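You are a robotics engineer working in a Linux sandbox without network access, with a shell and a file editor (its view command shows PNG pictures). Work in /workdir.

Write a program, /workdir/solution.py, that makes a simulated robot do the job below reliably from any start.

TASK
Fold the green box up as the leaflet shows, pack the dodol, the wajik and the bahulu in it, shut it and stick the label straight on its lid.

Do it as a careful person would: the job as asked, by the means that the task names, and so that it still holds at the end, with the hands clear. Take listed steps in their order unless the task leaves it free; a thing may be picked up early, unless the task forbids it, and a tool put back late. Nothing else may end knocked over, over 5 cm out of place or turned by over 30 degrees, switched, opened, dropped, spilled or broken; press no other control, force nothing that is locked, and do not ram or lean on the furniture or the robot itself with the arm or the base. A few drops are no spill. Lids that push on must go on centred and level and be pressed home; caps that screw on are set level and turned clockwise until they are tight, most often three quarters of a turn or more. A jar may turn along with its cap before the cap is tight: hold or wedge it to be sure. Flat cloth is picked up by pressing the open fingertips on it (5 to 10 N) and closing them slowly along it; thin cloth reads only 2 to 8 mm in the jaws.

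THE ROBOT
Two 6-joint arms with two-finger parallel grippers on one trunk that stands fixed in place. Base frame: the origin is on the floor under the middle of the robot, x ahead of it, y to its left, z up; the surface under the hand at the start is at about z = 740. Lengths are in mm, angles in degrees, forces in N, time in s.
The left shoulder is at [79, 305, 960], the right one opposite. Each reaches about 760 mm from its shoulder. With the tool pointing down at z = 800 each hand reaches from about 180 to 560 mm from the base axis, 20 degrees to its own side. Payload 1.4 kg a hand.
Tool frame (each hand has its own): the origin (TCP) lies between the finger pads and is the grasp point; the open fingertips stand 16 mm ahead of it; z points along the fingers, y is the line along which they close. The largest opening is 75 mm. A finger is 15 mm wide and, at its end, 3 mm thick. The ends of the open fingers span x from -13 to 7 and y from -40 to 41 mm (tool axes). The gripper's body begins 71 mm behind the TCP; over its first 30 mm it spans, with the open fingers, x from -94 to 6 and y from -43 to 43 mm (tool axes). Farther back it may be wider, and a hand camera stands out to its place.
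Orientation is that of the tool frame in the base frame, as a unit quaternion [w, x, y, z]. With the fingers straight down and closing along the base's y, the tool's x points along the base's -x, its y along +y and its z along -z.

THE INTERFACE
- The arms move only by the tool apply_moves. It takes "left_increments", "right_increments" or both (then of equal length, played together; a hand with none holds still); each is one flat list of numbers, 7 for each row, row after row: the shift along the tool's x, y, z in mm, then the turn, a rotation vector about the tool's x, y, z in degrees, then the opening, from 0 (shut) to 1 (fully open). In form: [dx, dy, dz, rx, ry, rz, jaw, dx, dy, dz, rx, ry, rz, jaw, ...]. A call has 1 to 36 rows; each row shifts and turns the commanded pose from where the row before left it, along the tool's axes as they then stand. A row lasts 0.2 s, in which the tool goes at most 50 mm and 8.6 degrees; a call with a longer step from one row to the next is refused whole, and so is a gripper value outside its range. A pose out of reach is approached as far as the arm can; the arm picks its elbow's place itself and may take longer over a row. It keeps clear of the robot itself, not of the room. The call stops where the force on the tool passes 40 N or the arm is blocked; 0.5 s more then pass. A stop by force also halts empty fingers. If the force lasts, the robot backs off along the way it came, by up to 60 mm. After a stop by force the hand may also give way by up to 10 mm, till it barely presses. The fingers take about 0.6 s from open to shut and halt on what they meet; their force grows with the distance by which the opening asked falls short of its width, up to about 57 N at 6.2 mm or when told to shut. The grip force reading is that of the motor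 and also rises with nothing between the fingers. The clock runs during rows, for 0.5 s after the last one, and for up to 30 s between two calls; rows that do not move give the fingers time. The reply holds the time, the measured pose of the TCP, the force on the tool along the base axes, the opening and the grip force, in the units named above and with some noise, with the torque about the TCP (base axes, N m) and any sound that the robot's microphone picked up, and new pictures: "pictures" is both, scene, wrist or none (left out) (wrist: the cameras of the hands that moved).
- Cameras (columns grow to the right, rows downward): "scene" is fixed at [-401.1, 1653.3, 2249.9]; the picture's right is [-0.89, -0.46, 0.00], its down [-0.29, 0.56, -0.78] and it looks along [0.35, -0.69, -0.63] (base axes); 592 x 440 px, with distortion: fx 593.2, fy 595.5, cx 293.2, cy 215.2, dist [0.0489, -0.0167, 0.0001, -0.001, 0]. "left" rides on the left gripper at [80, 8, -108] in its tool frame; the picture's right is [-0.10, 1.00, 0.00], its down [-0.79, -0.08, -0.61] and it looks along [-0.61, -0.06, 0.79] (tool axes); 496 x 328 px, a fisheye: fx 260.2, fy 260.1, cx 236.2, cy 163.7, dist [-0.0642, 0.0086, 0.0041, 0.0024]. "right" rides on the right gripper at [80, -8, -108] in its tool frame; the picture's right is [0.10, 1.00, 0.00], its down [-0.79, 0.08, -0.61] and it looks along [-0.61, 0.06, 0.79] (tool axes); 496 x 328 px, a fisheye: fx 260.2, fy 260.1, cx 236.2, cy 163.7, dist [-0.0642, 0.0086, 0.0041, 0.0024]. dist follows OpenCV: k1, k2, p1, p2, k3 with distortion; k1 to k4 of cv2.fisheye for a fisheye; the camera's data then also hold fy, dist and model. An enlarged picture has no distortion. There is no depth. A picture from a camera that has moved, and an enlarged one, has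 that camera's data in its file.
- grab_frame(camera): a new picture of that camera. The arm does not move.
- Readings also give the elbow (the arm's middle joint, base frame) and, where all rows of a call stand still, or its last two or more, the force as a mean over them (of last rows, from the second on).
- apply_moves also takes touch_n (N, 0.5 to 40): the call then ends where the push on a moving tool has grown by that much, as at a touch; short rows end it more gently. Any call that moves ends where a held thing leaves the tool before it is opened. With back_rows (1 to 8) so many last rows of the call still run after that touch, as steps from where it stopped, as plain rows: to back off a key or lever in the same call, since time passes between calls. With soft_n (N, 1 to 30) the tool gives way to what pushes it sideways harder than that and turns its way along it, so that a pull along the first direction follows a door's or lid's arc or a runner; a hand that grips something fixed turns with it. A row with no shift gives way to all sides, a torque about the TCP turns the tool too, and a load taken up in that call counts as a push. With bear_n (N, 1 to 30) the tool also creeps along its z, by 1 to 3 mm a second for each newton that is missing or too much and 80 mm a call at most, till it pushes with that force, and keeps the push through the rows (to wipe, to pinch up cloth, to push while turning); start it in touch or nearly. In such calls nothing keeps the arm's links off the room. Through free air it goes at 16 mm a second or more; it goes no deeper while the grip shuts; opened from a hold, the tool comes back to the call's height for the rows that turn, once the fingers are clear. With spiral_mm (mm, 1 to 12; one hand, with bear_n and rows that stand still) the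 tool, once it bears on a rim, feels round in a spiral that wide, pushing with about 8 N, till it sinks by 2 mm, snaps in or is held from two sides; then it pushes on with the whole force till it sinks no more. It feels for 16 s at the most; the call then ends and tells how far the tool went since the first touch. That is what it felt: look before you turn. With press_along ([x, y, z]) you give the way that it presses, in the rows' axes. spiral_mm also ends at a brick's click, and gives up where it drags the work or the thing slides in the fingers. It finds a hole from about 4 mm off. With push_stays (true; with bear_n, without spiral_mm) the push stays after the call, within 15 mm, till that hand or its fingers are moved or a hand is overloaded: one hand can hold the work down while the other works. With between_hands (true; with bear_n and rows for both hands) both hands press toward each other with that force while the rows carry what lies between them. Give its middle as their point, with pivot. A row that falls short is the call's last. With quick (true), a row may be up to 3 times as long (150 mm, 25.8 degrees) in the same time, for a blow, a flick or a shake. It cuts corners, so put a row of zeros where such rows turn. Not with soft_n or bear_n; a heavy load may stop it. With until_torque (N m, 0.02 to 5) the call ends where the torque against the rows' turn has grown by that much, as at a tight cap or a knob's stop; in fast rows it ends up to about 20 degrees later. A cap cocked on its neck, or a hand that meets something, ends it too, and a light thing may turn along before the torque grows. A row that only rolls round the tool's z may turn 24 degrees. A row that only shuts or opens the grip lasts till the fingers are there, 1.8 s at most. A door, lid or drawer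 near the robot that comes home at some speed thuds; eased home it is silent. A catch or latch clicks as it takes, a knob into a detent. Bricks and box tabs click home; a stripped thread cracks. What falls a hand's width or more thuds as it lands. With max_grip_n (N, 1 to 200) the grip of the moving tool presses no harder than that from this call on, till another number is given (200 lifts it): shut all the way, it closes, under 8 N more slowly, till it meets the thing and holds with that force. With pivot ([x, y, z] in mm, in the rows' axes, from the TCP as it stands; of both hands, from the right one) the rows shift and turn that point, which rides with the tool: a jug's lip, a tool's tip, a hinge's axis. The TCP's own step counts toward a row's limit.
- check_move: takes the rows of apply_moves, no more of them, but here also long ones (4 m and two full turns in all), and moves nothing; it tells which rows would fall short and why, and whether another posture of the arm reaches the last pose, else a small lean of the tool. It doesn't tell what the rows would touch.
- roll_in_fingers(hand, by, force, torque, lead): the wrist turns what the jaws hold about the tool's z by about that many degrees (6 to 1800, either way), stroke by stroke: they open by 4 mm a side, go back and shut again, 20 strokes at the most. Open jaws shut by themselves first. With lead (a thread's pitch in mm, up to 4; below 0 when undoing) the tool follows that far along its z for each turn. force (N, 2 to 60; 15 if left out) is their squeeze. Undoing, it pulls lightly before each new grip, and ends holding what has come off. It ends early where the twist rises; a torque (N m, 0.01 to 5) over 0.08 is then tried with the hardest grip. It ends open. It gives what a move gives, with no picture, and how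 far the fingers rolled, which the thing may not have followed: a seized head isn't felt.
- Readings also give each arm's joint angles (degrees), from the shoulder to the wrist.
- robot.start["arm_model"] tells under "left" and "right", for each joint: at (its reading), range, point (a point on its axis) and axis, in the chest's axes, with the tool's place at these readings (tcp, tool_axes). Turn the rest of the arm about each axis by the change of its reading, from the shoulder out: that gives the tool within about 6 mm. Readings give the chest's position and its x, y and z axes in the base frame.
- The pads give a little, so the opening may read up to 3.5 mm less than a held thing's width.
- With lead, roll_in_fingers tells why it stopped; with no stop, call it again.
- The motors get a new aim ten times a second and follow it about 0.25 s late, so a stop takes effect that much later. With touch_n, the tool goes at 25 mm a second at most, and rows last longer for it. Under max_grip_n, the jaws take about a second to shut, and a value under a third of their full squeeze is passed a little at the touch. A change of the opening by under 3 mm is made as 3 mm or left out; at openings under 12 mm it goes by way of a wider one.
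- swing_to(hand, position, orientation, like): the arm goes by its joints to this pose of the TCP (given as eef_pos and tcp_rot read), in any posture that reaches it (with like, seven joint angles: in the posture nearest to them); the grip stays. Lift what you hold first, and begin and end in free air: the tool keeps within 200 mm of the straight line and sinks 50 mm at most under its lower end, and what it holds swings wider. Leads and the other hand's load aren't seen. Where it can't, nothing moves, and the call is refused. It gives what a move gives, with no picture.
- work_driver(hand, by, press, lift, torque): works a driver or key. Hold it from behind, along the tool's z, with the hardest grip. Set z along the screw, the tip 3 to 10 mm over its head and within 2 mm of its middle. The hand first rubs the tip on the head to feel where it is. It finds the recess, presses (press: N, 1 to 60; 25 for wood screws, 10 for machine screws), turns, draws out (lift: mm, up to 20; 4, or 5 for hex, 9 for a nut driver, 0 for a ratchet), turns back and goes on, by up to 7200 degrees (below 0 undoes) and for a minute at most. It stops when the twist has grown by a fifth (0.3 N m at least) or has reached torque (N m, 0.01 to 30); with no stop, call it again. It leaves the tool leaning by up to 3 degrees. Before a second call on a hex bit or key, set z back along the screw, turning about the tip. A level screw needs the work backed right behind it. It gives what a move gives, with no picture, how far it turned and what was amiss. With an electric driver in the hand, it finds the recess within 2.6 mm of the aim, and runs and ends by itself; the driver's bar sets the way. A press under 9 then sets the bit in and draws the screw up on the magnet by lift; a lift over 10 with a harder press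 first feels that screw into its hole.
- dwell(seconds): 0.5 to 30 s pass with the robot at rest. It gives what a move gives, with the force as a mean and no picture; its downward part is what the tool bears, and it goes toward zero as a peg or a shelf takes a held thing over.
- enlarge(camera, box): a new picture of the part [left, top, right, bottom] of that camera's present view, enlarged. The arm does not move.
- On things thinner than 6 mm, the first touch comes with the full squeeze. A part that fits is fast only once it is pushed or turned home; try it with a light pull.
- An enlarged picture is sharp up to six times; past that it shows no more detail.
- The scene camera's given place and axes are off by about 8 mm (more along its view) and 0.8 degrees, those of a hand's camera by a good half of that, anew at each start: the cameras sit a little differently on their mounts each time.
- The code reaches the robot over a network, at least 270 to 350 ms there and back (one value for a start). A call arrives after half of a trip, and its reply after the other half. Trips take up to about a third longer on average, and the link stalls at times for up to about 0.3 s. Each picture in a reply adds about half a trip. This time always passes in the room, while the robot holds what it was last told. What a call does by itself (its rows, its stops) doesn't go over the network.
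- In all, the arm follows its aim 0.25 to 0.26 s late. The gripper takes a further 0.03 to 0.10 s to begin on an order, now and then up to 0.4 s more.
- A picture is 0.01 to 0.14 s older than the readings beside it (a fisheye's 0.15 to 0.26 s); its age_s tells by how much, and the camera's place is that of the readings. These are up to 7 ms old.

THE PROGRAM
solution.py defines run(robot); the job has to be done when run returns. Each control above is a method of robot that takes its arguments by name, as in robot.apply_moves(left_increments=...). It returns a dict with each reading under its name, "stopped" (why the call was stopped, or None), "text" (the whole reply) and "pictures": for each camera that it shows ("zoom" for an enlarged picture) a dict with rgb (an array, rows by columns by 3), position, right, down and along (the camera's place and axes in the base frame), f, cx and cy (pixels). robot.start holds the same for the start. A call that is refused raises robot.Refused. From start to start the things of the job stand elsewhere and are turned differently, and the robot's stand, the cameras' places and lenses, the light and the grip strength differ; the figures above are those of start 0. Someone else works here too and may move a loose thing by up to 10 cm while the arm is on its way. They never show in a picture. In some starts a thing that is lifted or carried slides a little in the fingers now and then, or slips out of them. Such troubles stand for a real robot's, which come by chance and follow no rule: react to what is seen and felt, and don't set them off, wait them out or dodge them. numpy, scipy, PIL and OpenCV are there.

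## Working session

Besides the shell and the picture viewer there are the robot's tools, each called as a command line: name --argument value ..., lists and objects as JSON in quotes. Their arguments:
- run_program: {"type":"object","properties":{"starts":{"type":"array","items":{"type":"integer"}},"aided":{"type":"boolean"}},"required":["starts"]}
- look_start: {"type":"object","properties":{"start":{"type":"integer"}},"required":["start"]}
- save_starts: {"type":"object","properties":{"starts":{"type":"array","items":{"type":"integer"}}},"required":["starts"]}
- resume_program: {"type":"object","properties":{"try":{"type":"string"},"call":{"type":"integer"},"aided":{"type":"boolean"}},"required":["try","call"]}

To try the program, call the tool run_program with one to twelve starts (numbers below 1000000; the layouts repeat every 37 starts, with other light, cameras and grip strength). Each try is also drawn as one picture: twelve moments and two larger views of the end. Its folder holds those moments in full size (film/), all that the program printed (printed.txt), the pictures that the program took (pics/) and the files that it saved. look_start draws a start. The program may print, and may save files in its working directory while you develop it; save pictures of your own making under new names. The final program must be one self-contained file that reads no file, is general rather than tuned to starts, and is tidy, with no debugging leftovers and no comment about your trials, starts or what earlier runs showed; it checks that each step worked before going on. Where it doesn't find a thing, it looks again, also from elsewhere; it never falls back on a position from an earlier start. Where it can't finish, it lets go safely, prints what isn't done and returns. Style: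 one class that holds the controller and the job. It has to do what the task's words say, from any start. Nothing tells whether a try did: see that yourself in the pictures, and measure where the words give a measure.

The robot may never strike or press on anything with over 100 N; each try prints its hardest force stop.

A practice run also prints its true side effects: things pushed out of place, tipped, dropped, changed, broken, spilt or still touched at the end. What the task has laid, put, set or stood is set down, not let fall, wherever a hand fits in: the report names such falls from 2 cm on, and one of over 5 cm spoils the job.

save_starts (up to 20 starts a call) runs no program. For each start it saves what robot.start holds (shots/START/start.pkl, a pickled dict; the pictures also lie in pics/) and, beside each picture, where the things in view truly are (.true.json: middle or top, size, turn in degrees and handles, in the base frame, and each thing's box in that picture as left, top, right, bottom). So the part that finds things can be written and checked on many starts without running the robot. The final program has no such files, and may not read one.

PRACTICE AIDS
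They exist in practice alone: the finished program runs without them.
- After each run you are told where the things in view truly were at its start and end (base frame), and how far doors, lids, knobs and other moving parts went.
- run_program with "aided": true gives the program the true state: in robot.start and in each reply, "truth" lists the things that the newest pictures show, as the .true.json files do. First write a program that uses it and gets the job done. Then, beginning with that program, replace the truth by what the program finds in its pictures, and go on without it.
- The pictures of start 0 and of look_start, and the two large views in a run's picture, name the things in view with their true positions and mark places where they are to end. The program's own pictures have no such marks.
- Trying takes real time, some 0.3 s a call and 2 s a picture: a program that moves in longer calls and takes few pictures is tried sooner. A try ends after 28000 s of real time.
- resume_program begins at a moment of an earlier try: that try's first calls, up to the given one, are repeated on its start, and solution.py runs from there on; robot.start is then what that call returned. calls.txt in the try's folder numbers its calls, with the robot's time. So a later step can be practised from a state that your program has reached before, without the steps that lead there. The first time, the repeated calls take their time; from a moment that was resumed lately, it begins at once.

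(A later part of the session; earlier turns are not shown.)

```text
truly, parts that move: green box right back ear turns from 90 (shut) to 0 (open) degrees: 0 at the start, -14.9 to 130.5 on the way, 89.5 at the end; green box right outer wall turns from 90 (shut) to 0 (open) degrees: -0 at the start, -0.2 to 90.5 on the way, 89.6 at the end; green box right wall top turns from 90 (shut) to 0 (open) degrees: 0 at the start, -2.9 to 80.5 on the way, 80.1 at the end; green box right inner wall turns from 90 (shut) to 0 (open) degrees: 0 at the start, -0.2 to 139.5 on the way, 99.1 at the end; green box right lid wing turns from 90 (shut) to 0 (open) degrees: 0 at the start, 0 to 153.7 on the way, 91.5 at the end; green box back wall turns from 90 (shut) to 0 (open) degrees: -0 at the start, -0.1 to 143.3 on the way, 91.2 at the end; green box right front ear turns from 90 (shut) to 0 (open) degrees: -0 at the start, -6.1 to 130.9 on the way, 89.5 at the end; green box lid turns from 90 (shut) to 0 (open) degrees: -0 at the start, -1.5 to 91.5 on the way, 91.3 at the end

start 60: the program ran to its end; ended at 2058 s after 827 calls; force stops 1, the hardest at 40 N; side effects: none; picture: runs/044_start60/film.png
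truly, at the start (base frame, mm): green box middle [368.0, 42.0, 741.0], turned -87.0 degrees; dodol middle [667.0, 267.0, 749.0], turned -64.0 degrees; green box inside top [372.0, 42.0, 743.0], turned -87.0 degrees; wajik middle [527.0, 359.0, 749.0], turned 30.0 degrees; bahulu middle [396.0, 377.0, 749.0], turned 108.0 degrees; label middle [500.0, -179.0, 815.0], turned -126.0 degrees; green box right front ear middle [289.0, -81.0, 741.0], turned to -0.0 degrees (shut 90.0, open 0.0); green box left inner wall middle [359.0, 241.0, 741.0], turned to 0.0 degrees (shut 90.0, open 0.0); green box left wall top middle [360.0, 207.0, 741.0], turned to 0.0 degrees (shut 90.0, open 0.0); green box front wall middle [283.0, 38.0, 741.0], turned to 0.0 degrees (shut 90.0, open 0.0); green box left outer wall middle [362.0, 172.0, 741.0], turned to -0.0 degrees (shut 90.0, open 0.0); green box left front ear middle [278.0, 157.0, 741.0], turned to -0.0 degrees (shut 90.0, open 0.0); green box right outer wall middle [374.0, -88.0, 741.0], turned to -0.0 degrees (shut 90.0, open 0.0); green box right wall top middle [375.0, -123.0, 741.0], turned to 0.0 degrees (shut 90.0, open 0.0); green box left back ear middle [446.0, 164.0, 741.0], turned to 0.0 degrees (shut 90.0, open 0.0); green box right inner wall middle [377.0, -157.0, 741.0], turned to 0.0 degrees (shut 90.0, open 0.0)
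truly, at the end (base frame, mm): green box middle [388.0, 51.0, 741.0], turned -128.0 degrees; dodol middle [424.0, 106.0, 752.0], turned -129.0 degrees; wajik middle [354.0, 6.0, 752.0], turned 59.0 degrees; bahulu middle [385.0, 62.0, 752.0], turned 52.0 degrees; label middle [500.0, -179.0, 815.0], turned -126.0 degrees; green box tuck flap middle [352.0, 80.0, 854.0], turned to 85.7 degrees (shut 90.0, open 0.0); green box lid middle [399.0, 43.0, 839.0], turned to 47.6 degrees (shut 90.0, open 0.0); green box right lid wing middle [334.0, -15.0, 822.0], turned to 93.2 degrees (shut 90.0, open 0.0); green box left lid wing middle [439.0, 120.0, 822.0], turned to 92.7 degrees (shut 90.0, open 0.0); green box front wall middle [346.0, 85.0, 773.0], turned to 90.1 degrees (shut 90.0, open 0.0); green box right wall top middle [330.0, -24.0, 805.0], turned to 75.2 degrees (shut 90.0, open 0.0); green box left wall top middle [447.0, 127.0, 805.0], turned to 79.5 degrees (shut 90.0, open 0.0); green box back wall middle [430.0, 19.0, 773.0], turned to 91.1 degrees (shut 90.0, open 0.0); green box right inner wall middle [332.0, -21.0, 775.0], turned to 103.9 degrees (shut 90.0, open 0.0); green box left inner wall middle [444.0, 124.0, 775.0], turned to 99.8 degrees (shut 90.0, open 0.0); green box right outer wall middle [328.0, -26.0, 773.0], turned to 89.7 degrees (shut 90.0, open 0.0)
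truly, parts that move: green box right front ear turns from 90 (shut) to 0 (open) degrees: -0 at the start, -9.2 to 126.9 on the way, 89.5 at the end; green box left inner wall turns from 90 (shut) to 0 (open) degrees: 0 at the start, -0.2 to 139.7 on the way, 99.8 at the end; green box left wall top turns from 90 (shut) to 0 (open) degrees: 0 at the start, -2.9 to 80.5 on the way, 79.5 at the end; green box front wall turns from 90 (shut) to 0 (open) degrees: 0 at the start, 0 to 140.9 on the way, 90.1 at the end; green box left outer wall turns from 90 (shut) to 0 (open) degrees: -0 at the start, -13.2 to 90.5 on the way, 89.7 at the end; green box left front ear turns from 90 (shut) to 0 (open) degrees: -0 at the start, -9.2 to 126.2 on the way, 89.5 at the end; green box right outer wall turns from 90 (shut) to 0 (open) degrees: -0 at the start, -0.1 to 90.7 on the way, 89.7 at the end; green box right wall top turns from 90 (shut) to 0 (open) degrees: 0 at the start, -2 to 80.2 on the way, 75.2 at the end

start 61: the program ran to its end; ended at 1652 s after 610 calls; force stops 0; side effects: none; picture: runs/044_start61/film.png
truly, at the start (base frame, mm): green box middle [444.0, -63.0, 741.0], turned 10.0 degrees; dodol middle [234.0, 240.0, 749.0], turned 16.0 degrees; green box inside top [443.0, -59.0, 743.0], turned 10.0 degrees; wajik middle [267.0, 352.0, 749.0], turned -16.0 degrees; bahulu middle [419.0, 328.0, 749.0], turned -37.0 degrees; label middle [439.0, -282.0, 815.0], turned -104.0 degrees; green box tuck flap middle [399.0, 183.0, 741.0], turned to -0.0 degrees (shut 90.0, open 0.0); green box lid middle [414.0, 104.0, 741.0], turned to -0.0 degrees (shut 90.0, open 0.0); green box left lid wing middle [305.0, 84.0, 741.0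], turned to 0.0 degrees (shut 90.0, open 0.0); green box left inner wall middle [248.0, -99.0, 741.0], turned to 0.0 degrees (shut 90.0, open 0.0); green box left wall top middle [282.0, -93.0, 741.0], turned to 0.0 degrees (shut 90.0, open 0.0); green box left outer wall middle [316.0, -86.0, 741.0], turned to -0.0 degrees (shut 90.0, open 0.0); green box right lid wing middle [522.0, 123.0, 741.0], turned to 0.0 degrees (shut 90.0, open 0.0); green box left back ear middle [312.0, -2.0, 741.0], turned to 0.0 degrees (shut 90.0, open 0.0); green box back wall middle [429.0, 21.0, 741.0], turned to -0.0 degrees (shut 90.0, open 0.0); green box left front ear middle [342.0, -167.0, 741.0], turned to -0.0 degrees (shut 90.0, open 0.0)
truly, at the end (base frame, mm): green box middle [433.0, 30.0, 741.0], turned -140.0 degrees; dodol middle [478.0, 69.0, 752.0], turned -142.0 degrees; green box inside top [435.0, 27.0, 743.0], turned -140.0 degrees; wajik middle [387.0, 1.0, 752.0], turned -142.0 degrees; bahulu middle [442.0, 38.0, 752.0], turned -143.0 degrees; label middle [439.0, -282.0, 815.0], turned -104.0 degrees; green box tuck flap middle [479.0, -26.0, 932.0], turned to -34.5 degrees (shut 90.0, open 0.0); green box left lid wing middle [520.0, 60.0, 858.0], turned to 91.4 degrees (shut 90.0, open 0.0); green box lid middle [468.0, -12.0, 857.0], turned to -0.7 degrees (shut 90.0, open 0.0); green box right lid wing middle [386.0, -50.0, 858.0], turned to 90.1 degrees (shut 90.0, open 0.0); green box left wall top middle [506.0, 91.0, 805.0], turned to 76.2 degrees (shut 90.0, open 0.0); green box back wall middle [467.0, -12.0, 773.0], turned to 89.7 degrees (shut 90.0, open 0.0); green box left inner wall middle [503.0, 88.0, 775.0], turned to 102.9 degrees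 (shut 90.0, open 0.0); green box left outer wall middle [509.0, 93.0, 773.0], turned to 89.7 degrees (shut 90.0, open 0.0); green box right wall top middle [360.0, -30.0, 805.0], turned to 80.5 degrees (shut 90.0, open 0.0); green box front wall middle [399.0, 71.0, 773.0], turned to 91.2 degrees (shut 90.0, open 0.0)
truly, parts that move: green box tuck flap turns from 90 (shut) to 0 (open) degrees: -0 at the start, -36.4 to 52.6 on the way, -34.5 at the end; green box lid turns from 90 (shut) to 0 (open) degrees: -0 at the start, -1.9 to 12.1 on the way, -0.7 at the end; green box left lid wing turns from 90 (shut) to 0 (open) degrees: 0 at the start, 0 to 155.8 on the way, 91.4 at the end; green box left inner wall turns from 90 (shut) to 0 (open) degrees: 0 at the start, -0.2 to 125 on the way, 102.9 at the end; green box left wall top turns from 90 (shut) to 0 (open) degrees: 0 at the start, -3.9 to 80.6 on the way, 76.2 at the end; green box left outer wall turns from 90 (shut) to 0 (open) degrees: -0 at the start, -3.1 to 95.8 on the way, 89.7 at the end; green box right lid wing turns from 90 (shut) to 0 (open) degrees: 0 at the start, 0 to 153.6 on the way, 90.1 at the end; green box left back ear turns from 90 (shut) to 0 (open) degrees: 0 at the start, -16.7 to 125.4 on the way, 89.5 at the end

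start 74: the program ran to its end; ended at 1856 s after 705 calls; force stops 0; side effects: none; picture: runs/044_start74/film.png
truly, at the start (base frame, mm): green box middle [363.0, 128.0, 741.0], turned -136.0 degrees; dodol middle [545.0, 493.0, 749.0], turned -83.0 degrees; green box inside top [366.0, 125.0, 743.0], turned -136.0 degrees; wajik middle [359.0, 400.0, 749.0], turned -155.0 degrees; bahulu middle [269.0, 335.0, 749.0], turned -15.0 degrees; label middle [366.0, -204.0, 815.0], turned -61.0 degrees; green box right outer wall middle [270.0, 37.0, 741.0], turned to -0.0 degrees (shut 90.0, open 0.0); green box right wall top middle [245.0, 13.0, 741.0], turned to 0.0 degrees (shut 90.0, open 0.0); green box right inner wall middle [221.0, -11.0, 741.0], turned to 0.0 degrees (shut 90.0, open 0.0); green box right back ear middle [337.0, -15.0, 741.0], turned to 0.0 degrees (shut 90.0, open 0.0); green box right front ear middle [219.0, 105.0, 741.0], turned to -0.0 degrees (shut 90.0, open 0.0); green box back wall middle [423.0, 66.0, 741.0], turned to -0.0 degrees (shut 90.0, open 0.0); green box right lid wing middle [403.0, -71.0, 741.0], turned to 0.0 degrees (shut 90.0, open 0.0); green box front wall middle [304.0, 189.0, 741.0], turned to 0.0 degrees (shut 90.0, open 0.0); green box lid middle [481.0, 6.0, 741.0], turned to -0.0 degrees (shut 90.0, open 0.0); label feeder middle [404.0, -183.0, 777.0], turned -61.0 degrees
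truly, at the end (base frame, mm): green box middle [380.0, 116.0, 741.0], turned -56.0 degrees; green box inside top [384.0, 118.0, 743.0], turned -56.0 degrees; label middle [390.0, 118.0, 804.0], turned -56.0 degrees; green box lid middle [381.0, 116.0, 802.0], turned to 91.4 degrees (shut 90.0, open 0.0); green box left wall top middle [327.0, 195.0, 805.0], turned to 77.2 degrees (shut 90.0, open 0.0); green box back wall middle [424.0, 146.0, 773.0], turned to 91.1 degrees (shut 90.0, open 0.0); green box left lid wing middle [333.0, 189.0, 779.0], turned to 90.1 degrees (shut 90.0, open 0.0); green box tuck flap middle [338.0, 87.0, 772.0], turned to 88.2 degrees (shut 90.0, open 0.0); green box front wall middle [335.0, 86.0, 773.0], turned to 89.3 degrees (shut 90.0, open 0.0); green box left inner wall middle [329.0, 192.0, 775.0], turned to 102.0 degrees (shut 90.0, open 0.0); green box right wall top middle [434.0, 37.0, 804.0], turned to 90.6 degrees (shut 90.0, open 0.0); green box left outer wall middle [325.0, 198.0, 773.0], turned to 89.7 degrees (shut 90.0, open 0.0); green box right lid wing middle [430.0, 45.0, 779.0], turned to 90.0 degrees (shut 90.0, open 0.0); green box right inner wall middle [432.0, 40.0, 773.0], turned to 88.8 degrees (shut 90.0, open 0.0); green box right outer wall middle [436.0, 34.0, 773.0], turned to 89.6 degrees (shut 90.0, open 0.0); green box right front ear middle [408.0, 20.0, 772.0], turned to 89.5 degrees (shut 90.0, open 0.0)
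truly, parts that move: green box right outer wall turns from 90 (shut) to 0 (open) degrees: -0 at the start, -0 to 90.5 on the way, 89.6 at the end; green box right wall top turns from 90 (shut) to 0 (open) degrees: 0 at the start, -2.8 to 91.7 on the way, 90.6 at the end; green box right inner wall turns from 90 (shut) to 0 (open) degrees: 0 at the start, 0 to 139.8 on the way, 88.8 at the end; green box right back ear turns from 90 (shut) to 0 (open) degrees: 0 at the start, -5 to 115.1 on the way, 89.5 at the end; green box right front ear turns from 90 (shut) to 0 (open) degrees: -0 at the start, -10.8 to 130.3 on the way, 89.5 at the end; green box back wall turns from 90 (shut) to 0 (open) degrees: -0 at the start, -0.2 to 143.6 on the way, 91.1 at the end; green box right lid wing turns from 90 (shut) to 0 (open) degrees: 0 at the start, -1.2 to 155.9 on the way, 90 at the end; green box front wall turns from 90 (shut) to 0 (open) degrees: 0 at the start, 0 to 141.6 on the way, 89.3 at the end
```

```bash
cd /workdir; cat sq.sh tl.sh; for n in 39 40 42 44 46 50 52 58 59 60 61 74; do echo "-- $n"; ./sq.sh 044_start$n 900; done
```

```text
#!/bin/bash
./sm.sh runs/$1/out.txt | sed -E 's/ !STOPPED[^!|]*held thing[^!|]*/ ~/g; s/ (lfe|lbe|rfe|rbe)=(8[0-9]|9[0-9])\((8[0-9]|9[0-9])\)//g; s/ [lr]t=-?[0-9]\(-?[0-9]\)//g; s/no step can be done with the box where it is/NOSTEP/g; s/\.//g; s/\[ /[/g; s/ \]/]/g' | cut -c1-${2:-170}
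#!/bin/bash
# tl.sh run 'from-regex' n [width] : compact tail of a log
awk "/$2/{f=1} f" runs/$1/out.txt | grep -v '^steps' | sed -E 's/ +/ /g; s/ (lbe|lfe|rbe|rfe|low|row|liw|riw|lwt|rwt|fw|bw)=(8[5-9]|9[0-9]|10[0-9]|7[6-9]|8[0-4])\.[0-9]//g; s/ (lfe|lbe|rfe|rbe|li|ri|lt|rt)=[0-9]+\([0-9]+\)~[0-9.]+//g; s/ [0-9.]+s$//; s/\[ /[/g' | cut -c1-${4:-200} | head -$3
-- 39
# runs/044_start39/outtxt

100 lever front r [364 -211 -57] c45 | front=24(24)
135 fold front from 56 to 95 r [362 -212 -58] ~| front=40(40)
157 fold front from 90 to 142 l [385 -199 -58] ~| front=85(83)
200 lever left inner r [384 -183 -57] c82 | li=25(24)
241 slide by front r [386 -184 -57] to [360 -179 -33] c93 | front=83(83)
256 lever right inner r [359 -182 -33] c100 | ri=23(24)
290 lever tuck l [355 -177 -33] c111 | tuck=21(23)
323 slide by front r [354 -179 -33] to [343 -149 -49] c122 | front=82(83)
352 lift the lid l [342 -153 -48] ~| back=52(52)
401 slide by front r [340 -146 -48] to [323 -69 -40] c148 | front=83(83) back=46(47) lbe=-3(0) !SNAG NOSTEP | lbe=-3(0)
464 slide by front l [327 -73 -41] to [324 -70 -49] c162 | front=83(83) back=46(47) lbe=-3(0)
485 push back l [326 -75 -48] c172 | back=78(79)
544 push right back ear r [312 -90 -42] c186 !STOPPED left hand out of reach, approached as far as the arm can row 2 | rbe=72(75) rw=6(1)
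619 push right front ear r [313 -94 -42] c205 | front=83(78) rfe=39(71) NONE
712 slide by front r [313 -93 -41] to [350 -110 -57] c227 | front=85(83) rbe=78(75)
736 push left back ear l [351 -108 -57] c238 | lbe=73(78) rbe=78(75)
781 slide by front r [351 -108 -57] to [371 -128 -57] c247 | front=82(83) lbe=73(78) rbe=78(75)
810 push left front ear l [369 -124 -57] c258 | front=80(83) lfe=74(78) lbe=73(78) rbe=78(75)
855 fold right inner from 66 to 112 r [370 -123 -57] ~| front=78(83) lfe=73(78) lbe=74(77) ri=51(53)
876 raise right r [361 -111 -56] c282 | front=75(79) lfe=73(78) rbe=74(97) ro=50(51) ri=53(46)
918 push lid l [357 -113 -57] c298 | lid=11(11) lfe=73(78)
972 roll right r [359 -113 -57] c314 ~!STOPPED stopped in row 1 (right hand): the arm was blocked (hand on so !STOPPED stopped in row 4 (right hand): the arm was blocked (hand on so !STOP
1145 slide by front l [355 -115 -58] to [394 -115 -66] c372 | front=91(90)
1165 fold left inner from 56 to 95 l [391 -118 -67] ~| li=43(43)
1186 slide by left inner l [392 -119 -66] to [432 -139 -66] c389 | lfe=73(77) li=44(43)
1207 raise left l [433 -137 -65] c399 | lfe=74(84) lo=47(90) li=42(38)
1246 roll left l [428 -133 -65] c416 !STOPPED stopped in row 1 (left hand): the arm was blocked; the command !STOPPED stopped in row 1 (left hand): the arm was blocked; the command ~!SOU
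1340 slide by front l [427 -130 -66] to [427 -130 -74] c447 | front=90(90)
1384 put the dodol l [425 -136 -74] c470
1421 slide by front l [413 -133 -74] to [393 -133 -90] c490 | front=90(90) ~!SNAG the arm stopped: stopped in row 4 (left hand): the held thing lef
1504 put the wajik l [393 -141 -90] c537
1533 make room l [392 -140 -90] c551
1559 make room l [393 -139 -90] c563
1608 put the bahulu l [393 -139 -90] NONE c591
1654 put the bahulu l [392 -139 -90] c618
1680 bend right wing at 0 r [394 -140 -90] c634 | rw=93(92)
1732 bend left wing at 18 l [394 -142 -91] c649 | lw=94(93) !SNAG NOSTEP
1785 fold the tuck l [395 -140 -90] NONE c666 | back=94(90) lid=8(12) tuck=43(43)
1841 fold the tuck l [432 -137 -90] c677 | tuck=46(47)
1887 fold the tuck l [450 -138 -89] c687 | tuck=52(53) !SNAG NOSTEP !SNAG NOSTEP
1946 slide by front r [469 -139 -89] to [409 -140 -41] c705 | front=90(89)
1973 slide by front r [428 -141 -42] to [408 -121 -42] c712 | front=92(90) back=85(90)
2001 shut the lid l [406 -119 -44] c722 | back=85(91) lid=83(78)
2040 press the lid home r [403 -109 -45] c743 | back=88(91) lid=79(82) tuck=101(97)
2068 press the lid home r [405 -107 -45] c753 | lid=88(81) tuck=101(97) lw=93(90)
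2118 lay the label r [407 -114 -45] c779 | lid=87(82) tuck=101(97) lw=93(90)
2139 press the label on r [410 -113 -44] c791 | lid=86(81) tuck=101(97) lw=93(90) !ALL DONE
-- 40
# runs/044_start40/outtxt

106 lever left inner r [420 -70 48] c48 | li=24(24)
138 lever front r [423 -68 48] c59 | front=1(0)
171 lever front r [415 -71 48] c70 | front=5(5)
201 lever front r [411 -73 47] c81 | front=25(26)
231 fold front from 56 to 142 r [408 -72 46] ~| front=84(84) lfe=2(-1)
278 slide by front r [406 -65 47] to [421 -69 39] c109 | front=84(84)
291 lever tuck l [421 -66 39] c117 | tuck=23(22)
323 slide by tuck l [420 -61 40] to [441 -7 136] ~!STOPPED stopped in row 4 (left hand): the held thing left the tool; th c131 !SNAG the flap is not in the fingers | tuck=23(24) lfe=-5(-1)
345 slide by tuck l [442 -75 42] to [461 18 138] ~!STOPPED stopped in row 4 (left hand): the held thing left the tool; th c143 | tuck=49(50) lfe=-4(-1)
376 lever right inner l [475 34 137] c155 | ri=18(17) !SNAG NOSTEP !SNAG NOSTEP !SNAG NOSTEP
467 slide by front l [476 30 137] to [412 73 -142] c176 | front=84(84) tuck=47(50)
499 lift the lid r [414 75 -143] !SNAG the step would fall short: row 25, 26 (row 25: the arm would meet | back=1(-0) !SNAG NOSTEP !SNAG NOSTEP !SNAG no step can be done with the box 
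583 lift the lid r [413 71 -143] !SNAG the step would fall short: row 25, 26 (row 25: the arm would meet | back=0(-0) !SNAG NOSTEP !SNAG NOSTEP !SNAG no step can be done with the b
661 lift the lid r [412 71 -142] !SNAG the step would fall short: row 25, 26 (row 25: the arm would meet | back=1(-0) !SNAG NOSTEP !SNAG NOSTEP !SNAG no step can be done with the box 
739 slide by front l [412 72 -142] to [418 75 -150] c245 | front=83(84)
759 lift the lid r [414 76 -150] !SNAG the step would fall short: row 25, 26 (row 25: the arm would meet | back=1(-0) !SNAG NOSTEP !SNAG NOSTEP !SNAG no step can be done with the box 
839 lift the lid r [414 75 -150] c277 !STOPPED right hand out of reach, approached as far as the arm can row  !SNAG the arm stopped: right hand out of reach, approached as far as th NONE NONE NONE NONE NONE | front=84(79) back=41(47) lid=-5(1) tuck=21(16) lbe
925 slide by front l [354 244 -178] to [445 63 165] c304 | front=84(84) back=49(46) lid=-3(0) lbe=-5(-2)
954 slide by front l [444 65 165] to [459 66 173] c312 | front=84(84) back=44(44) rbe=5(0)
974 push back r [458 64 173] NONE c324 | back=84(84)
1046 push right back ear r [459 65 173] !SNAG the step would fall short: row 36 (row 36: the arm would meet the | rbe=0(-1)
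1082 slide by front l [459 65 173] to [485 60 93] !STOPPED left hand out of reach, approached as far as the arm can row 2 !SNAG the arm stopped: left hand out of reach, approached as far as the !STOPPED right hand out of reach, approached as far as the arm ca
1109 slide by front l [459 64 173] to [463 41 109] !STOPPED right hand out of reach, approached as far as the arm can row  !SNAG the arm stopped: right hand out of reach, approached as far as th | front=83(84)
1134 slide by front l [457 61 174] to [487 52 102] | back=77(73) c362 | front=84(84)
1180 push back r [480 52 102] c374 | back=83(84)
1242 push left back ear r [482 49 102] c390 | lbe=73(76)
1286 push left front ear r [484 50 102] c401 | lfe=73(74)
1339 push right back ear l [480 53 102] c416 | rbe=76(77)
1381 push right front ear l [481 51 102] c427 | rfe=75(75)
1418 fold right inner from 56 to 112 l [482 52 102] ~| ri=49(51)
1442 raise right l [482 44 103] c452 | front=76(80) ro=48(50) ri=50(42)
1480 slide by front l [482 45 104] to [416 -6 144] c466 | front=84(84) rfe=77(80)
1502 push lid l [418 -3 144] c476 NONE | back=74(84) lid=17(1) rfe=77(80) ri=45(42)
1547 slide by front l [436 9 137] to [433 -28 153] c488 | front=84(84) back=75(84) lid=17(1) ri=45(42)
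1563 roll right l [421 -18 151] c498 !STOPPED stopped in row 1 (left hand): the force on the tool passed its ~!SOUND heard click, click | front=88(84) lid=7(1) tuck=11(15) lbe=84(76)
1647 slide by front l [411 -13 151] to [413 -15 119] c527 | front=91(90) lid=7(-0) tuck=11(14) lbe=84(76)
1673 fold left inner from 84 to 95 r [414 -15 119] c535 | lid=4(0) tuck=11(14) li=45(41)
1695 slide by front l [399 -13 120] to [418 -72 128] c543 | front=98(90) back=85(89) lid=3(0) tuck=11(14) li=45(41)
1716 raise left r [417 -70 127] c556 | back=85(89) lid=4(0) lbe=73(90) lo=46(90) li=39(32)
1755 slide by right outer l [417 -69 128] to [417 104 40] c569 | lid=4(-0) lbe=73(90) lo=46(90) li=39(32)
1776 roll left r [417 101 40] !SNAG the left hand has no free way | lid=3(-0) tuck=10(14) lfe=72(84) lo=45(45) li=35(32)
1795 roll left r [417 102 40] !SNAG the left hand has no free way | lo=45(45) li=37(32)
1805 roll left r [420 100 40] !SNAG the left hand has no free way | lo=45(45) li=38(32)
1813 roll left r [419 99 40] !SNAG the left hand has no free way | lo=45(45) li=37(32) lw=5(1)
1822 slide by front l [419 99 40] to [419 120 48] c608 | front=90(90) li=37(32)
1844 roll left r [417 116 47] c619 !STOPPED stopped in row 1 (right hand): the arm was blocked; the comman !STOPPED stopped in row 1 (right hand): the arm was blocked; the comman ~!SOUND he
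1954 slide by front l [418 113 47] to [416 173 -24] c654 | front=90(91)
2001 put the dodol l [418 165 -24] c679
2055 put the wajik l [416 164 -24] !SNAG the left hand has no free way
2063 put the wajik l [418 165 -24]
2063 put the wajik l [418 165 -24] NONE c707
2128 put the wajik l [417 166 -24] !SNAG the left hand has no free way
2137 put the wajik l [420 164 -24]
2137 put the wajik l [420 164 -24] c741
2185 put the wajik l [417 165 -24] !SNAG the left hand has no free way
2193 put the wajik l [418 163 -24]
2193 put the wajik l [418 163 -24] c774
2247 put the wajik l [417 164 -24] !SNAG the left hand has no free way
2254 put the wajik l [418 164 -24]
2254 put the wajik l [418 164 -24] NONE c806
-- 42
# runs/044_start42/outtxt

83 lever tuck l [456 50 141] c44 | tuck=22(23)
117 lever front l [455 52 140] c55 | front=10(11)
148 lever front l [453 55 140] c66 | front=30(30) rfe=5(0)
179 fold front from 56 to 142 l [452 56 141] ~| front=84(83) rfe=3(-1)
219 slide by front l [446 50 140] to [451 25 132] c89 | front=83(84) rfe=3(-1)
233 lever right inner l [453 22 131] c97 | rfe=3(-1) ri=18(18)
266 slide by right inner l [457 23 132] to [455 14 44] ~| rfe=2(-1) ri=46(45)
290 slide by front r [435 0 42] to [455 0 42] c117 | front=83(84) rfe=2(-1)
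316 lever left inner r [455 0 42] !SNAG the step would fall short: row 14 (row 14: the arm would meet the | li=2(0)
331 lever left inner r [458 2 42] !SNAG the step would fall short: row 14 (row 14: the arm would meet the | li=0(0)
338 slide by front r [458 2 42] to [482 -12 50] c143 | front=83(84)
354 lever left inner r [483 -11 51] c151 | li=19(19) !SNAG NOSTEP !SNAG NOSTEP !SNAG NOSTEP
457 slide by front r [480 -13 51] to [450 69 -12] c170 | front=83(84)
497 lift the lid l [452 68 -12] ~| back=46(47)
549 push back l [450 65 -13] NONE c199 | back=87(86) tuck=11(-30) rbe=-0(-10)
624 slide by front l [452 64 -13] to [410 26 -69] c211 | front=83(84) lid=-3(0) tuck=11(-30) rbe=-0(-10)
657 push left back ear l [409 23 -70] c221 | lbe=72(73) li=22(19)
705 push left front ear l [411 23 -69] c233 | lfe=-2(19)
750 push right back ear r [429 24 -74] c247 | lfe=-4(19) rbe=78(78) rw=-5(0)
797 push right front ear r [428 23 -74] c260 | lfe=-4(19) rfe=75(74) ri=48(44)
845 push left front ear l [429 20 -74] c273 | lfe=74(75) lw=3(0) rbe=81(78) ri=48(44)
882 fold left inner from 56 to 112 l [428 22 -74] c283 | front=76(79) li=54(54) rbe=81(78) ri=48(44)
902 raise left l [436 6 -73] c297 | lfe=72(75) lo=49(50) li=49(44) ri=48(44)
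948 roll left l [433 6 -73] c315 ~!STOPPED stopped in row 8 (left hand): the held thing left the tool; th !SOUND heard click, click | front=89(76) back=87(73) ri=48(44)
1145 slide by front l [438 6 -72] to [458 26 -72] c385 | front=89(90) ri=48(44)
1165 raise right r [455 25 -72] c396 | rfe=75(84) rbe=77(90) ro=47(90) ri=50(37)
1205 slide by front l [453 22 -74] to [433 23 -90] c410 | front=93(90) rfe=75(86) rbe=77(90) ro=47(90) ri=50(37)
1222 roll right r [432 17 -91] c421 !SOUND heard click, click !TRAY DONE
1326 put the dodol l [436 13 -90] c462
1378 put the wajik l [433 15 -90] c492
1404 make room l [435 14 -90] c506
1430 make room r [435 20 -90] c519
1485 put the bahulu l [435 22 -91] NONE c547
1528 put the bahulu l [436 21 -91] c577
1551 slide by front l [433 23 -91] to [373 43 -83] c589 | front=90(89)
1568 bend right wing at 0 r [380 40 -83] c601 | rw=93(92)
1615 slide by front l [379 37 -83] to [379 38 -99] c612 | front=90(91)
1635 bend left wing at -18 l [378 36 -99] c624 | lw=93(92)
1684 slide by front l [376 39 -99] to [456 59 -139] c636 | front=91(91)
1712 fold the tuck r [452 59 -139] NONE c645 !SNAG the flap is not in the fingers | tuck=-20(-29)
1737 fold the tuck r [453 59 -139] NONE c654 | tuck=60(55)
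1784 slide by front r [465 46 -142] to [406 -53 178] c665 | front=90(91) lw=96(92)
1828 shut the lid r [407 -51 178] c673 | lid=90(91) lw=96(92)
1905 lay the label r [409 -42 177] c711 | lid=90(80) tuck=90(98) lw=96(92)
1939 press the label on r [411 -34 178] c727 | back=86(91) lw=96(92) !ALL DONE
-- 44
# runs/044_start44/outtxt

104 lever tuck l [430 -87 -4] c47 | tuck=3(2)
136 lever front r [431 -84 -4] c58 | front=7(9)
168 lever front r [431 -91 -4] c69 | front=26(28)
197 fold front from 56 to 142 r [431 -90 -4] c80 | front=84(84)
240 lever tuck l [429 -88 -4] c92 | tuck=3(4)
275 lever tuck l [430 -87 -3] c103 | tuck=5(5)
305 slide by front r [429 -83 -3] to [363 -113 -35] c114 | front=82(84)
322 lever right inner r [362 -116 -35] c123 | ri=-1(0)
354 lever tuck l [358 -116 -36] c134 | tuck=25(26)
384 lever right inner r [355 -120 -35] c145 | ri=24(23)
415 slide by front r [350 -117 -36] to [416 -121 -28] c156 | front=83(84)
431 lever left inner r [415 -122 -28] c165 | li=24(24)
468 slide by front r [413 -122 -27] to [321 -114 -43] c176 | front=84(84)
500 lift the lid l [325 -116 -43] c188 | back=53(52)
546 push back l [321 -111 -42] c203 | back=83(82) lbe=-4(-10)
597 push right back ear r [318 -121 -41] c216 | back=78(81) rbe=78(79)
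649 push right front ear r [298 -112 -43] c230 | rfe=71(73)
692 slide by front r [301 -117 -43] to [318 -173 -67] c240 | front=86(84)
724 push left back ear l [321 -174 -67] c251 | lbe=75(76)
768 slide by front r [319 -171 -67] to [338 -167 -83] c261 | front=88(84)
794 push left front ear l [333 -169 -83] c272 | lfe=49(50) rbe=82(79)
838 push left front ear l [344 -173 -84] c285 | lfe=72(74) rbe=82(79)
878 fold left inner from 56 to 112 l [343 -173 -84] ~| lfe=71(74) li=47(52) rfe=70(73) rbe=84(79)
903 raise left l [350 -195 -84] c311 | front=77(80) lbe=75(90) lo=49(50) li=51(42) rfe=70(73) rbe=83(79)
942 slide by front r [348 -192 -83] to [289 -196 -67] c325 | front=83(84) lfe=75(80) lo=49(45) li=51(42) rbe=82(79)
< truncated lines 196-394 >
... roll right r [385 -76 -52] c298 !SOUND heard click, click | front=88(74) back=85(80) li=21(18)
997 slide by front l [387 -78 -52] to [407 -58 -60] c334 | front=91(90) li=21(18)
1015 fold left inner from 84 to 95 l [402 -62 -60] c341 | li=41(40)
1037 slide by front l [398 -64 -59] to [438 -64 -51] c349 | front=91(90)
1055 raise left l [439 -68 -51] c359 | lbe=76(84) lo=48(90) li=41(36)
1091 roll left l [434 -64 -50] c376 !STOPPED stopped in row 1 (left hand): the arm was blocked; the command | back=83(87) lbe=76(55) lo=85(8) lt=45(41) li=87(77)
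1555 slide by front l [450 -60 -50] to [450 -60 -58] c525 | front=89(91) lo=27(8) lt=-1(41) li=46(77)
1574 raise left l [449 -63 -58] !SNAG the box is not as it was | lo=47(8) lt=-1(41) li=47(77) NONE !SNAG NOSTEP | lt=-1(41) li=50(77) !SNAG NOSTEP | lt=-1(41) li=50(77) !SNAG no step 
1666 slide by left inner l [447 -67 -58] to [448 -68 -18] c558 | lfe=74(78) lbe=52(62) lt=23(34) li=93(60)
1726 push left back ear l [451 -65 -18] c576 | lfe=72(78) lbe=57(78) lo=11(0) lt=28(41) li=69(77)
1787 slide by front l [452 -14 -4] to [432 5 -52] c590 | front=90(91) lo=12(1) lt=29(41) li=73(77)
1805 raise left l [434 -0 -51] c600 | lfe=75(90) lo=14(90) lt=29(41) li=74(8)
1840 raise left l [434 -0 -51] c616 | front=84(88) back=84(89) lfe=75(82) lo=17(90) li=73(2)
1902 slide by front l [426 6 -51] to [426 -12 -59] c638 | front=84(83) lbe=81(78) li=10(2)
1921 roll left l [426 -8 -58] c648 NONE NONE | lbe=84(78) lo=47(51) lt=27(30) li=18(8)
1986 slide by front l [407 61 -58] to [447 41 -58] c670 | front=83(84) lbe=84(78) lt=27(30) li=11(8)
2004 roll left l [440 44 -58] c680 NONE | lfe=73(82) lbe=84(78) lo=53(55) lt=34(31) li=9(11)
2047 roll left l [478 -43 -46] c699 NONE NONE | lfe=75(82) lbe=84(78) lo=39(41) lt=30(25) li=-5(-1)
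2114 slide by front r [537 -105 -46] to [495 -104 -54] c721 | front=85(84) lfe=74(82) lbe=83(78) lt=30(25) li=-6(-1)
2135 roll left l [499 -102 -55] c732 ~!STOPPED stopped in row 4 (left hand): the arm was blocked (hand on som !STOPPED stopped in row 1 (left hand): the arm was blocked (hand on som ~!SOUND heard click, click !STOPPED stopped in row 1 (left hand): the arm w
-- 59
# runs/044_start59/outtxt

94 lever left inner l [301 -57 -89] c44 | li=22(24)
126 lever right inner r [300 -61 -88] c55 | ri=24(26)
159 slide by right inner r [299 -60 -88] to [319 -73 -96] ~| ri=32(28)
174 lever tuck r [320 -58 -96] c75 | tuck=10(9)
211 lever tuck r [315 -56 -96] c87 !STOPPED stopped in row 12 (right hand): the arm was blocked; the comma !SNAG the arm stopped: stopped in row 12 (right hand): the arm was bloc ~| tuck=21
238 slide by left inner l [316 -55 -96] to [337 -48 -104] ~| li=32(28)
254 lever front r [329 -66 -105] c111 | front=8(9)
294 lever front r [328 -67 -105] c122 | front=27(29)
324 fold front from 84 to 95 r [327 -69 -104] ~!STOPPED stopped in row 5 (right hand): the held thing left the tool; t c135 | front=46(46)
341 fold front from 90 to 142 r [347 -77 -108] c144 | front=82(83)
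379 slide by front l [340 -90 -110] to [351 -12 -134] c154 | front=82(83)
401 lift the lid r [358 -18 -134] ~| back=51(51) !SNAG NOSTEP |
469 slide by front l [357 -17 -134] to [360 -34 -142] c184 NONE | front=82(83) back=46(46)
500 slide by front l [360 -28 -141] to [360 -8 -141] c193 | front=83(83) back=44(46)
527 push back r [359 -14 -142] c205 | back=85(84) rbe=-1(-15)
583 slide by front r [357 -7 -147] to [375 -51 -91] c217 | front=82(83)
622 push left back ear l [367 -53 -91] c228 | lbe=76(78) li=31(27) lw=3(0)
672 push left front ear l [368 -49 -90] c241 | front=82(76) lfe=-2(76) lw=6(0)
726 push right back ear r [366 -51 -91] c258 | li=30(27) rbe=76(76) ri=31(27)
775 push right front ear r [368 -51 -90] c272 | rfe=71(73) ri=31(27)
825 fold left inner from 56 to 112 l [368 -50 -91] c284 | li=53(52) ri=31(27)
847 raise left l [369 -54 -88] c296 | lbe=77(90) lo=48(50) li=53(42) ri=31(27)
885 roll left l [366 -52 -87] c312 ~!STOPPED stopped in row 1 (left hand): the held thing left the tool; th ~!SOUND h
979 fold right inner from 56 to 112 r [373 -52 -86] c346 | front=87(74) back=87(75) rfe=69(72) ri=54(54)
1003 slide by front l [374 -49 -88] to [354 -49 -80] c357 | front=96(90)
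1021 raise right r [354 -49 -80] c368 | rfe=72(84) rbe=75(90) ro=46(90) ri=55(42)
1061 roll right r [353 -54 -81] c384 ~!SOUND heard click, click !TRAY DONE
1162 put the dodol l [354 -58 -80] c427
1200 put the dodol l [355 -58 -81] c458
1253 put the wajik l [354 -56 -81] c488
1282 make room l [354 -54 -81] c502
1305 make room l [354 -55 -82] c512
1355 put the bahulu l [355 -55 -81] c540
1376 bend right wing at 0 r [355 -55 -82] c554 | rw=93(92)
1425 bend left wing at 18 l [355 -55 -83] c567 | lw=92(93)
1467 slide by front l [353 -50 -82] to [393 -51 -66] c578 | front=91(90) tuck=10(6)
1492 fold the tuck l [392 -53 -66] c586 | tuck=53(54)
1539 slide by front l [399 -53 -66] to [399 -54 -58] c596 | front=90(90)
1559 shut the lid l [401 -55 -59] c604 ~| lid=21(20)
1595 shut the lid l [375 -66 -56] c627 | lid=90(91)
1680 lay the label r [374 -67 -55] c668
1710 press the label on r [373 -67 -55] c684 !ALL DONE
-- 60
# runs/044_start60/outtxt

111 lever left inner l [362 50 -86] c64 | li=23(24)
143 lever right inner r [363 46 -86] c75 !STOPPED stopped in row 11 (right hand): the force on the tool passed i !SNAG the arm stopped: stopped in row 11 (right hand): the force on the | ri=2(3)
168 lever front l [361 46 -85] c89 | front=25(25) lfe=7(0) rfe=-4(0)
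205 fold front from 66 to 100 r [363 48 -86] ~| front=45(46) lfe=7(0)
233 fold front from 90 to 142 l [375 47 -86] c116 | front=85(84)
277 slide by front l [380 54 -86] to [346 94 -62] c126 | front=86(84)
291 slide by front l [355 95 -63] to [358 89 -55] c133 | front=83(84)
303 lever tuck l [369 97 -56] c140 | tuck=11(13)
336 lever tuck l [371 102 -57] c151 | tuck=25(26)
366 slide by front l [377 105 -56] to [351 118 -72] c162 | front=84(84)
380 lever right inner r [355 118 -72] c170 | ri=17(16)
415 slide by front l [354 121 -73] to [349 78 -41] c181 | front=84(84)
439 lift the lid l [355 81 -43] ~| back=53(52) !SNAG NOSTEP
511 slide by front l [354 85 -42] to [354 105 -42] c209 | front=84(84) back=49(50)
532 slide by front l [354 103 -42] to [350 107 -50] c218 | front=84(84) back=47(48)
557 slide by front l [356 108 -50] to [376 128 -50] c225 | front=84(84) back=46(47) lbe=13(1)
578 push back l [373 122 -51] c235 | back=82(80) lbe=13(-5)
636 slide by front l [367 122 -48] to [385 87 -88] c245 NONE | front=83(84)
683 slide by front l [387 111 -79] to [328 149 -71] c255 | front=83(84) lbe=4(-1)
709 push back l [348 141 -73] c268 | back=82(83) lbe=-1(-11)
766 push right back ear r [344 144 -73] c281 | tuck=111(6) rbe=74(75) rw=3(-0)
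812 push left back ear l [345 139 -72] c293 | back=81(84) lbe=79(78)
864 push left front ear l [349 141 -73] c307 | back=80(84) lfe=39(20)
921 push left front ear l [351 141 -73] c326 | lfe=74(74)
973 push right front ear r [349 143 -73] c341 | front=78(83) rfe=-0(75)
1029 fold right inner from 56 to 112 r [352 141 -73] ~| rfe=81(75) ri=55(54)
1058 raise right r [352 163 -75] c371 | lfe=71(74) rbe=75(91) ro=49(50)
1094 roll right r [351 161 -76] c387 ~!STOPPED stopped in row 1 (right hand): the held thing left the tool; t !STOPPED stopped in row 4 (right hand): the arm was blocked (hand on so !STOPPE
1198 slide by front l [354 165 -78] to [374 85 -86] c427 | front=92(90)
1225 fold left inner from 56 to 112 l [376 85 -86] ~| li=52(53)
1251 slide by front l [373 81 -84] to [413 81 -84] c445 | front=89(90)
1268 raise left l [410 85 -84] c455 | lfe=76(84) lo=45(90) li=53(42)
1306 roll left l [410 87 -84] c471 ~!SOUND heard click, click | front=91(87) !TRAY DONE
1407 put the dodol l [410 86 -84] c515
1462 put the wajik l [382 87 -83] c544
1490 make room r [385 88 -83] c559 NONE
1549 put the bahulu l [384 88 -83] c588
1572 bend left wing at 0 l [385 91 -83] c604 | lw=95(93)
1622 bend right wing at 0 r [385 91 -82] c618 | tuck=3(6) rw=94(93)
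1670 slide by front l [385 89 -84] to [405 110 -108] c629 | front=92(91) tuck=3(6)
1686 fold the tuck r [400 107 -109] NONE c637 | front=87(91) tuck=56(54)
1742 slide by front r [401 107 -109] to [361 87 -117] c648 | front=94(89)
1761 shut the lid r [365 87 -117] c655 ~| lid=21(19)
1798 shut the lid r [337 99 -120] c678 | lid=42(45)
1833 shut the lid l [331 99 -122] c700 | lid=45(47)
1871 shut the lid l [333 92 -123] c721 | back=87(91) lid=47(47)
1904 shut the lid l [339 86 -124] c742 | back=85(91) lid=50(48)
1936 shut the lid l [345 82 -125] c763 ~| back=85(91) lid=50(48)
1969 shut the lid l [358 72 -126] c786 ~| back=82(91) lid=51(48)
2004 shut the lid l [363 66 -126] c809 | lid=41(48)
-- 61
# runs/044_start61/outtxt

101 lever tuck l [450 -53 11] c44 | tuck=23(24)
131 lever front r [452 -52 11] c54 | front=12(12)
166 lever front r [447 -55 11] c65 | front=32(32)
196 fold front from 56 to 142 r [447 -56 11] ~| front=82(83)
241 slide by front r [444 -51 11] to [410 -66 -28] c89 | front=82(83)
257 lever left inner r [414 -69 -28] c97 | li=24(25)
291 slide by front r [411 -75 -26] to [359 -7 -42] c108 | front=81(83)
308 lever right inner r [358 -10 -43] c116 | ri=22(22)
342 lift the lid l [354 -8 -43] ~| back=56(56)
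388 slide by front l [356 -8 -43] to [430 -15 -11] c145 | front=83(83) back=47(49) lbe=9(1)
419 push back l [426 -11 -11] NONE c155 | back=74(83) tuck=9(-36) lbe=9(-1) rbe=4(-1)
506 slide by front l [425 -19 -13] to [441 44 -61] c173 | front=82(83) tuck=-32(-36) !SNAG NOSTEP
559 slide by front l [435 43 -61] to [436 41 -53] c183 | front=83(83) lbe=3(-1)
578 push back l [434 39 -54] c193 | back=84(84)
634 push left back ear l [433 36 -55] c207 | lbe=71(72) lw=4(1) rbe=-1(-5)
686 push left front ear l [437 37 -55] c221 | lfe=39(26)
757 push left front ear l [449 33 -57] c242 | lfe=75(76)
806 slide by front l [448 32 -57] to [448 34 -65] c253 | front=82(83)
832 push right back ear r [441 31 -65] c263 | rbe=78(77) rw=-6(0)
878 push right front ear r [441 28 -66] c277 | rfe=74(74)
919 fold left inner from 56 to 112 l [441 27 -65] ~| li=50(52)
946 raise left l [448 25 -64] c302 | lbe=74(92) lo=50(50)
989 roll left l [445 27 -64] c319 ~!SOUND heard click, click | front=87(76) back=87(73) rbe=80(77)
1093 slide by front l [458 32 -66] to [458 52 -66] c354 | front=89(90) rbe=80(77)
1113 fold right inner from 84 to 95 r [456 49 -66] ~| rfe=70(74) ri=45(42)
1137 raise right r [448 55 -66] c375 | rfe=71(84) rbe=75(90) ro=48(90) ri=46(36)
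1171 roll right r [443 55 -67] c391 !STOPPED stopped in row 1 (right hand): the arm was blocked; the comman !STOPPED stopped in row 1 (right hand): the arm was blocked; the comman !STOPPED stopped in row 4 (right hand): the arm was blocked; the comman !STOPPED
1282 put the dodol r [445 56 -67] c442
1336 put the wajik l [446 57 -67] c473
1361 make room l [446 57 -67] c487
1388 make room l [446 56 -67] c499
1437 put the bahulu l [445 58 -67] c527
1459 slide by front l [445 58 -67] to [385 118 -67] c539 | front=90(89)
1476 bend right wing at -18 r [394 108 -68] c550 | rw=88(90)
1524 slide by front l [392 109 -69] to [352 89 -101] c564 | front=88(90)
1544 bend left wing at -18 l [356 92 -100] c574 | tuck=-31(-34) lw=91(92)
1591 slide by front l [356 93 -99] to [436 34 -139] c587 | front=89(91)
1619 fold the tuck r [435 37 -139] NONE !SNAG error
1636 fold the tuck r [438 40 -138] NONE !SNAG error
1645 fold the tuck r [438 38 -139] NONE
-- 74
# runs/044_start74/outtxt

92 lever left inner l [358 126 -136] c44 | li=25(24)
123 lever tuck r [353 122 -135] c55 | tuck=-0(0)
157 lever front l [364 122 -137] c67 | front=10(10)
192 lever front l [361 124 -139] c77 | front=31(31)
223 fold front from 56 to 95 l [360 125 -139] ~| front=45(46)
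247 fold front from 90 to 142 r [355 123 -139] ~| front=85(84)
291 lever tuck r [351 118 -140] c111 | tuck=19(23)
324 slide by front l [357 125 -142] to [367 155 -126] c122 | front=84(84)
340 lever right inner l [364 150 -126] c131 | ri=26(24)
376 slide by front l [364 154 -128] to [324 154 -128] c142 | front=84(84)
396 slide by front l [336 147 -126] to [316 147 -126] c150 | front=84(84)
414 slide by front l [321 140 -125] to [301 120 -125] c158 | front=85(84)
436 slide by front l [309 120 -124] to [309 140 -124] c166 | front=85(84)
456 lift the lid r [317 133 -124] ~| back=53(53)
504 slide by front l [314 128 -125] to [327 119 -157] c191 | front=85(84) back=48(48) rfe=2(-1)
539 push back r [325 125 -157] c204 | back=84(84) lbe=0(-5)
605 slide by front l [323 123 -157] to [361 62 -125] c217 | front=84(84)
642 push left back ear l [358 69 -125] c228 | lbe=76(75)
701 push left front ear l [357 67 -125] c242 | lfe=70(71) lbe=78(75)
753 slide by front l [357 68 -125] to [380 110 -141] c253 | front=84(85) lbe=78(75)
778 push right back ear r [381 106 -141] c264 | back=77(73) rbe=64(67)
826 push right front ear r [382 106 -142] !SNAG the step would fall short: row 1 (row 1: the arm would meet the o !STOPPED right hand out of reach, approached as far as the arm can row  | lbe=78(75) rfe=-1(-1) rbe=64(67)
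850 slide by front l [380 103 -142] to [400 103 -142] c287 | front=88(85) lbe=78(75) rbe=64(67)
879 push right front ear r [397 107 -141] c298 | front=83(87) lbe=78(75) rfe=72(75)
925 fold left inner from 66 to 112 l [399 105 -141] ~!STOPPED stopped in row 4 (left hand): the held thing left the tool; th c310 | li=50(52)
947 raise left l [383 92 -141] c322 | front=83(87) lfe=70(75) lbe=75(93) lo=50(50) li=52(39) rfe=70(75)
984 roll left l [383 94 -140] c339 ~!STOPPED stopped in row 7 (left hand): the held thing left the tool; th !SOUND heard click, click | front=89(76) back=86(75) rfe=70(75)
1101 slide by front r [384 94 -140] to [424 94 -124] c379 | front=90(91)
1121 fold right inner from 66 to 100 r [420 93 -125] ~| rbe=64(67) ri=47(46)
1141 slide by front l [418 94 -125] to [438 114 -117] c395 | front=90(90)
1157 raise right r [437 109 -118] c408 | rfe=73(89) rbe=65(89) ro=44(89) ri=46(40)
1193 roll right r [433 105 -118] c425 !STOPPED stopped in row 1 (right hand): the arm was blocked; the comman !STOPPED stopped in row 1 (right hand): the arm was blocked; the comman !STOPPED stopped in row 1 (right hand): the arm was blocked; the comman !SOUN
1307 put the dodol l [432 102 -118] c470
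1359 put the wajik l [432 104 -118] c498
1382 make room l [431 103 -118] c512
1426 put the bahulu l [436 104 -118] c539
1448 slide by front r [434 104 -119] to [414 103 -95] c552 | front=89(90)
1472 bend left wing at -18 l [415 104 -96] c563 | lw=93(92)
1513 bend right wing at 18 r [415 105 -94] c577 | rw=91(90)
1557 slide by front r [415 102 -95] to [415 122 -111] c590 | front=90(90)
1581 fold the tuck r [414 117 -111] NONE c598 | tuck=50(53)
1629 slide by front r [422 115 -111] to [362 114 -55] c608 | front=91(89)
1660 shut the lid l [377 116 -57] c618 | lid=48(44)
1701 shut the lid l [372 109 -55] c639 | lid=89(91)
1785 lay the label r [372 115 -56] c680
1817 press the label on l [375 112 -56] c697 !ALL DONE
```

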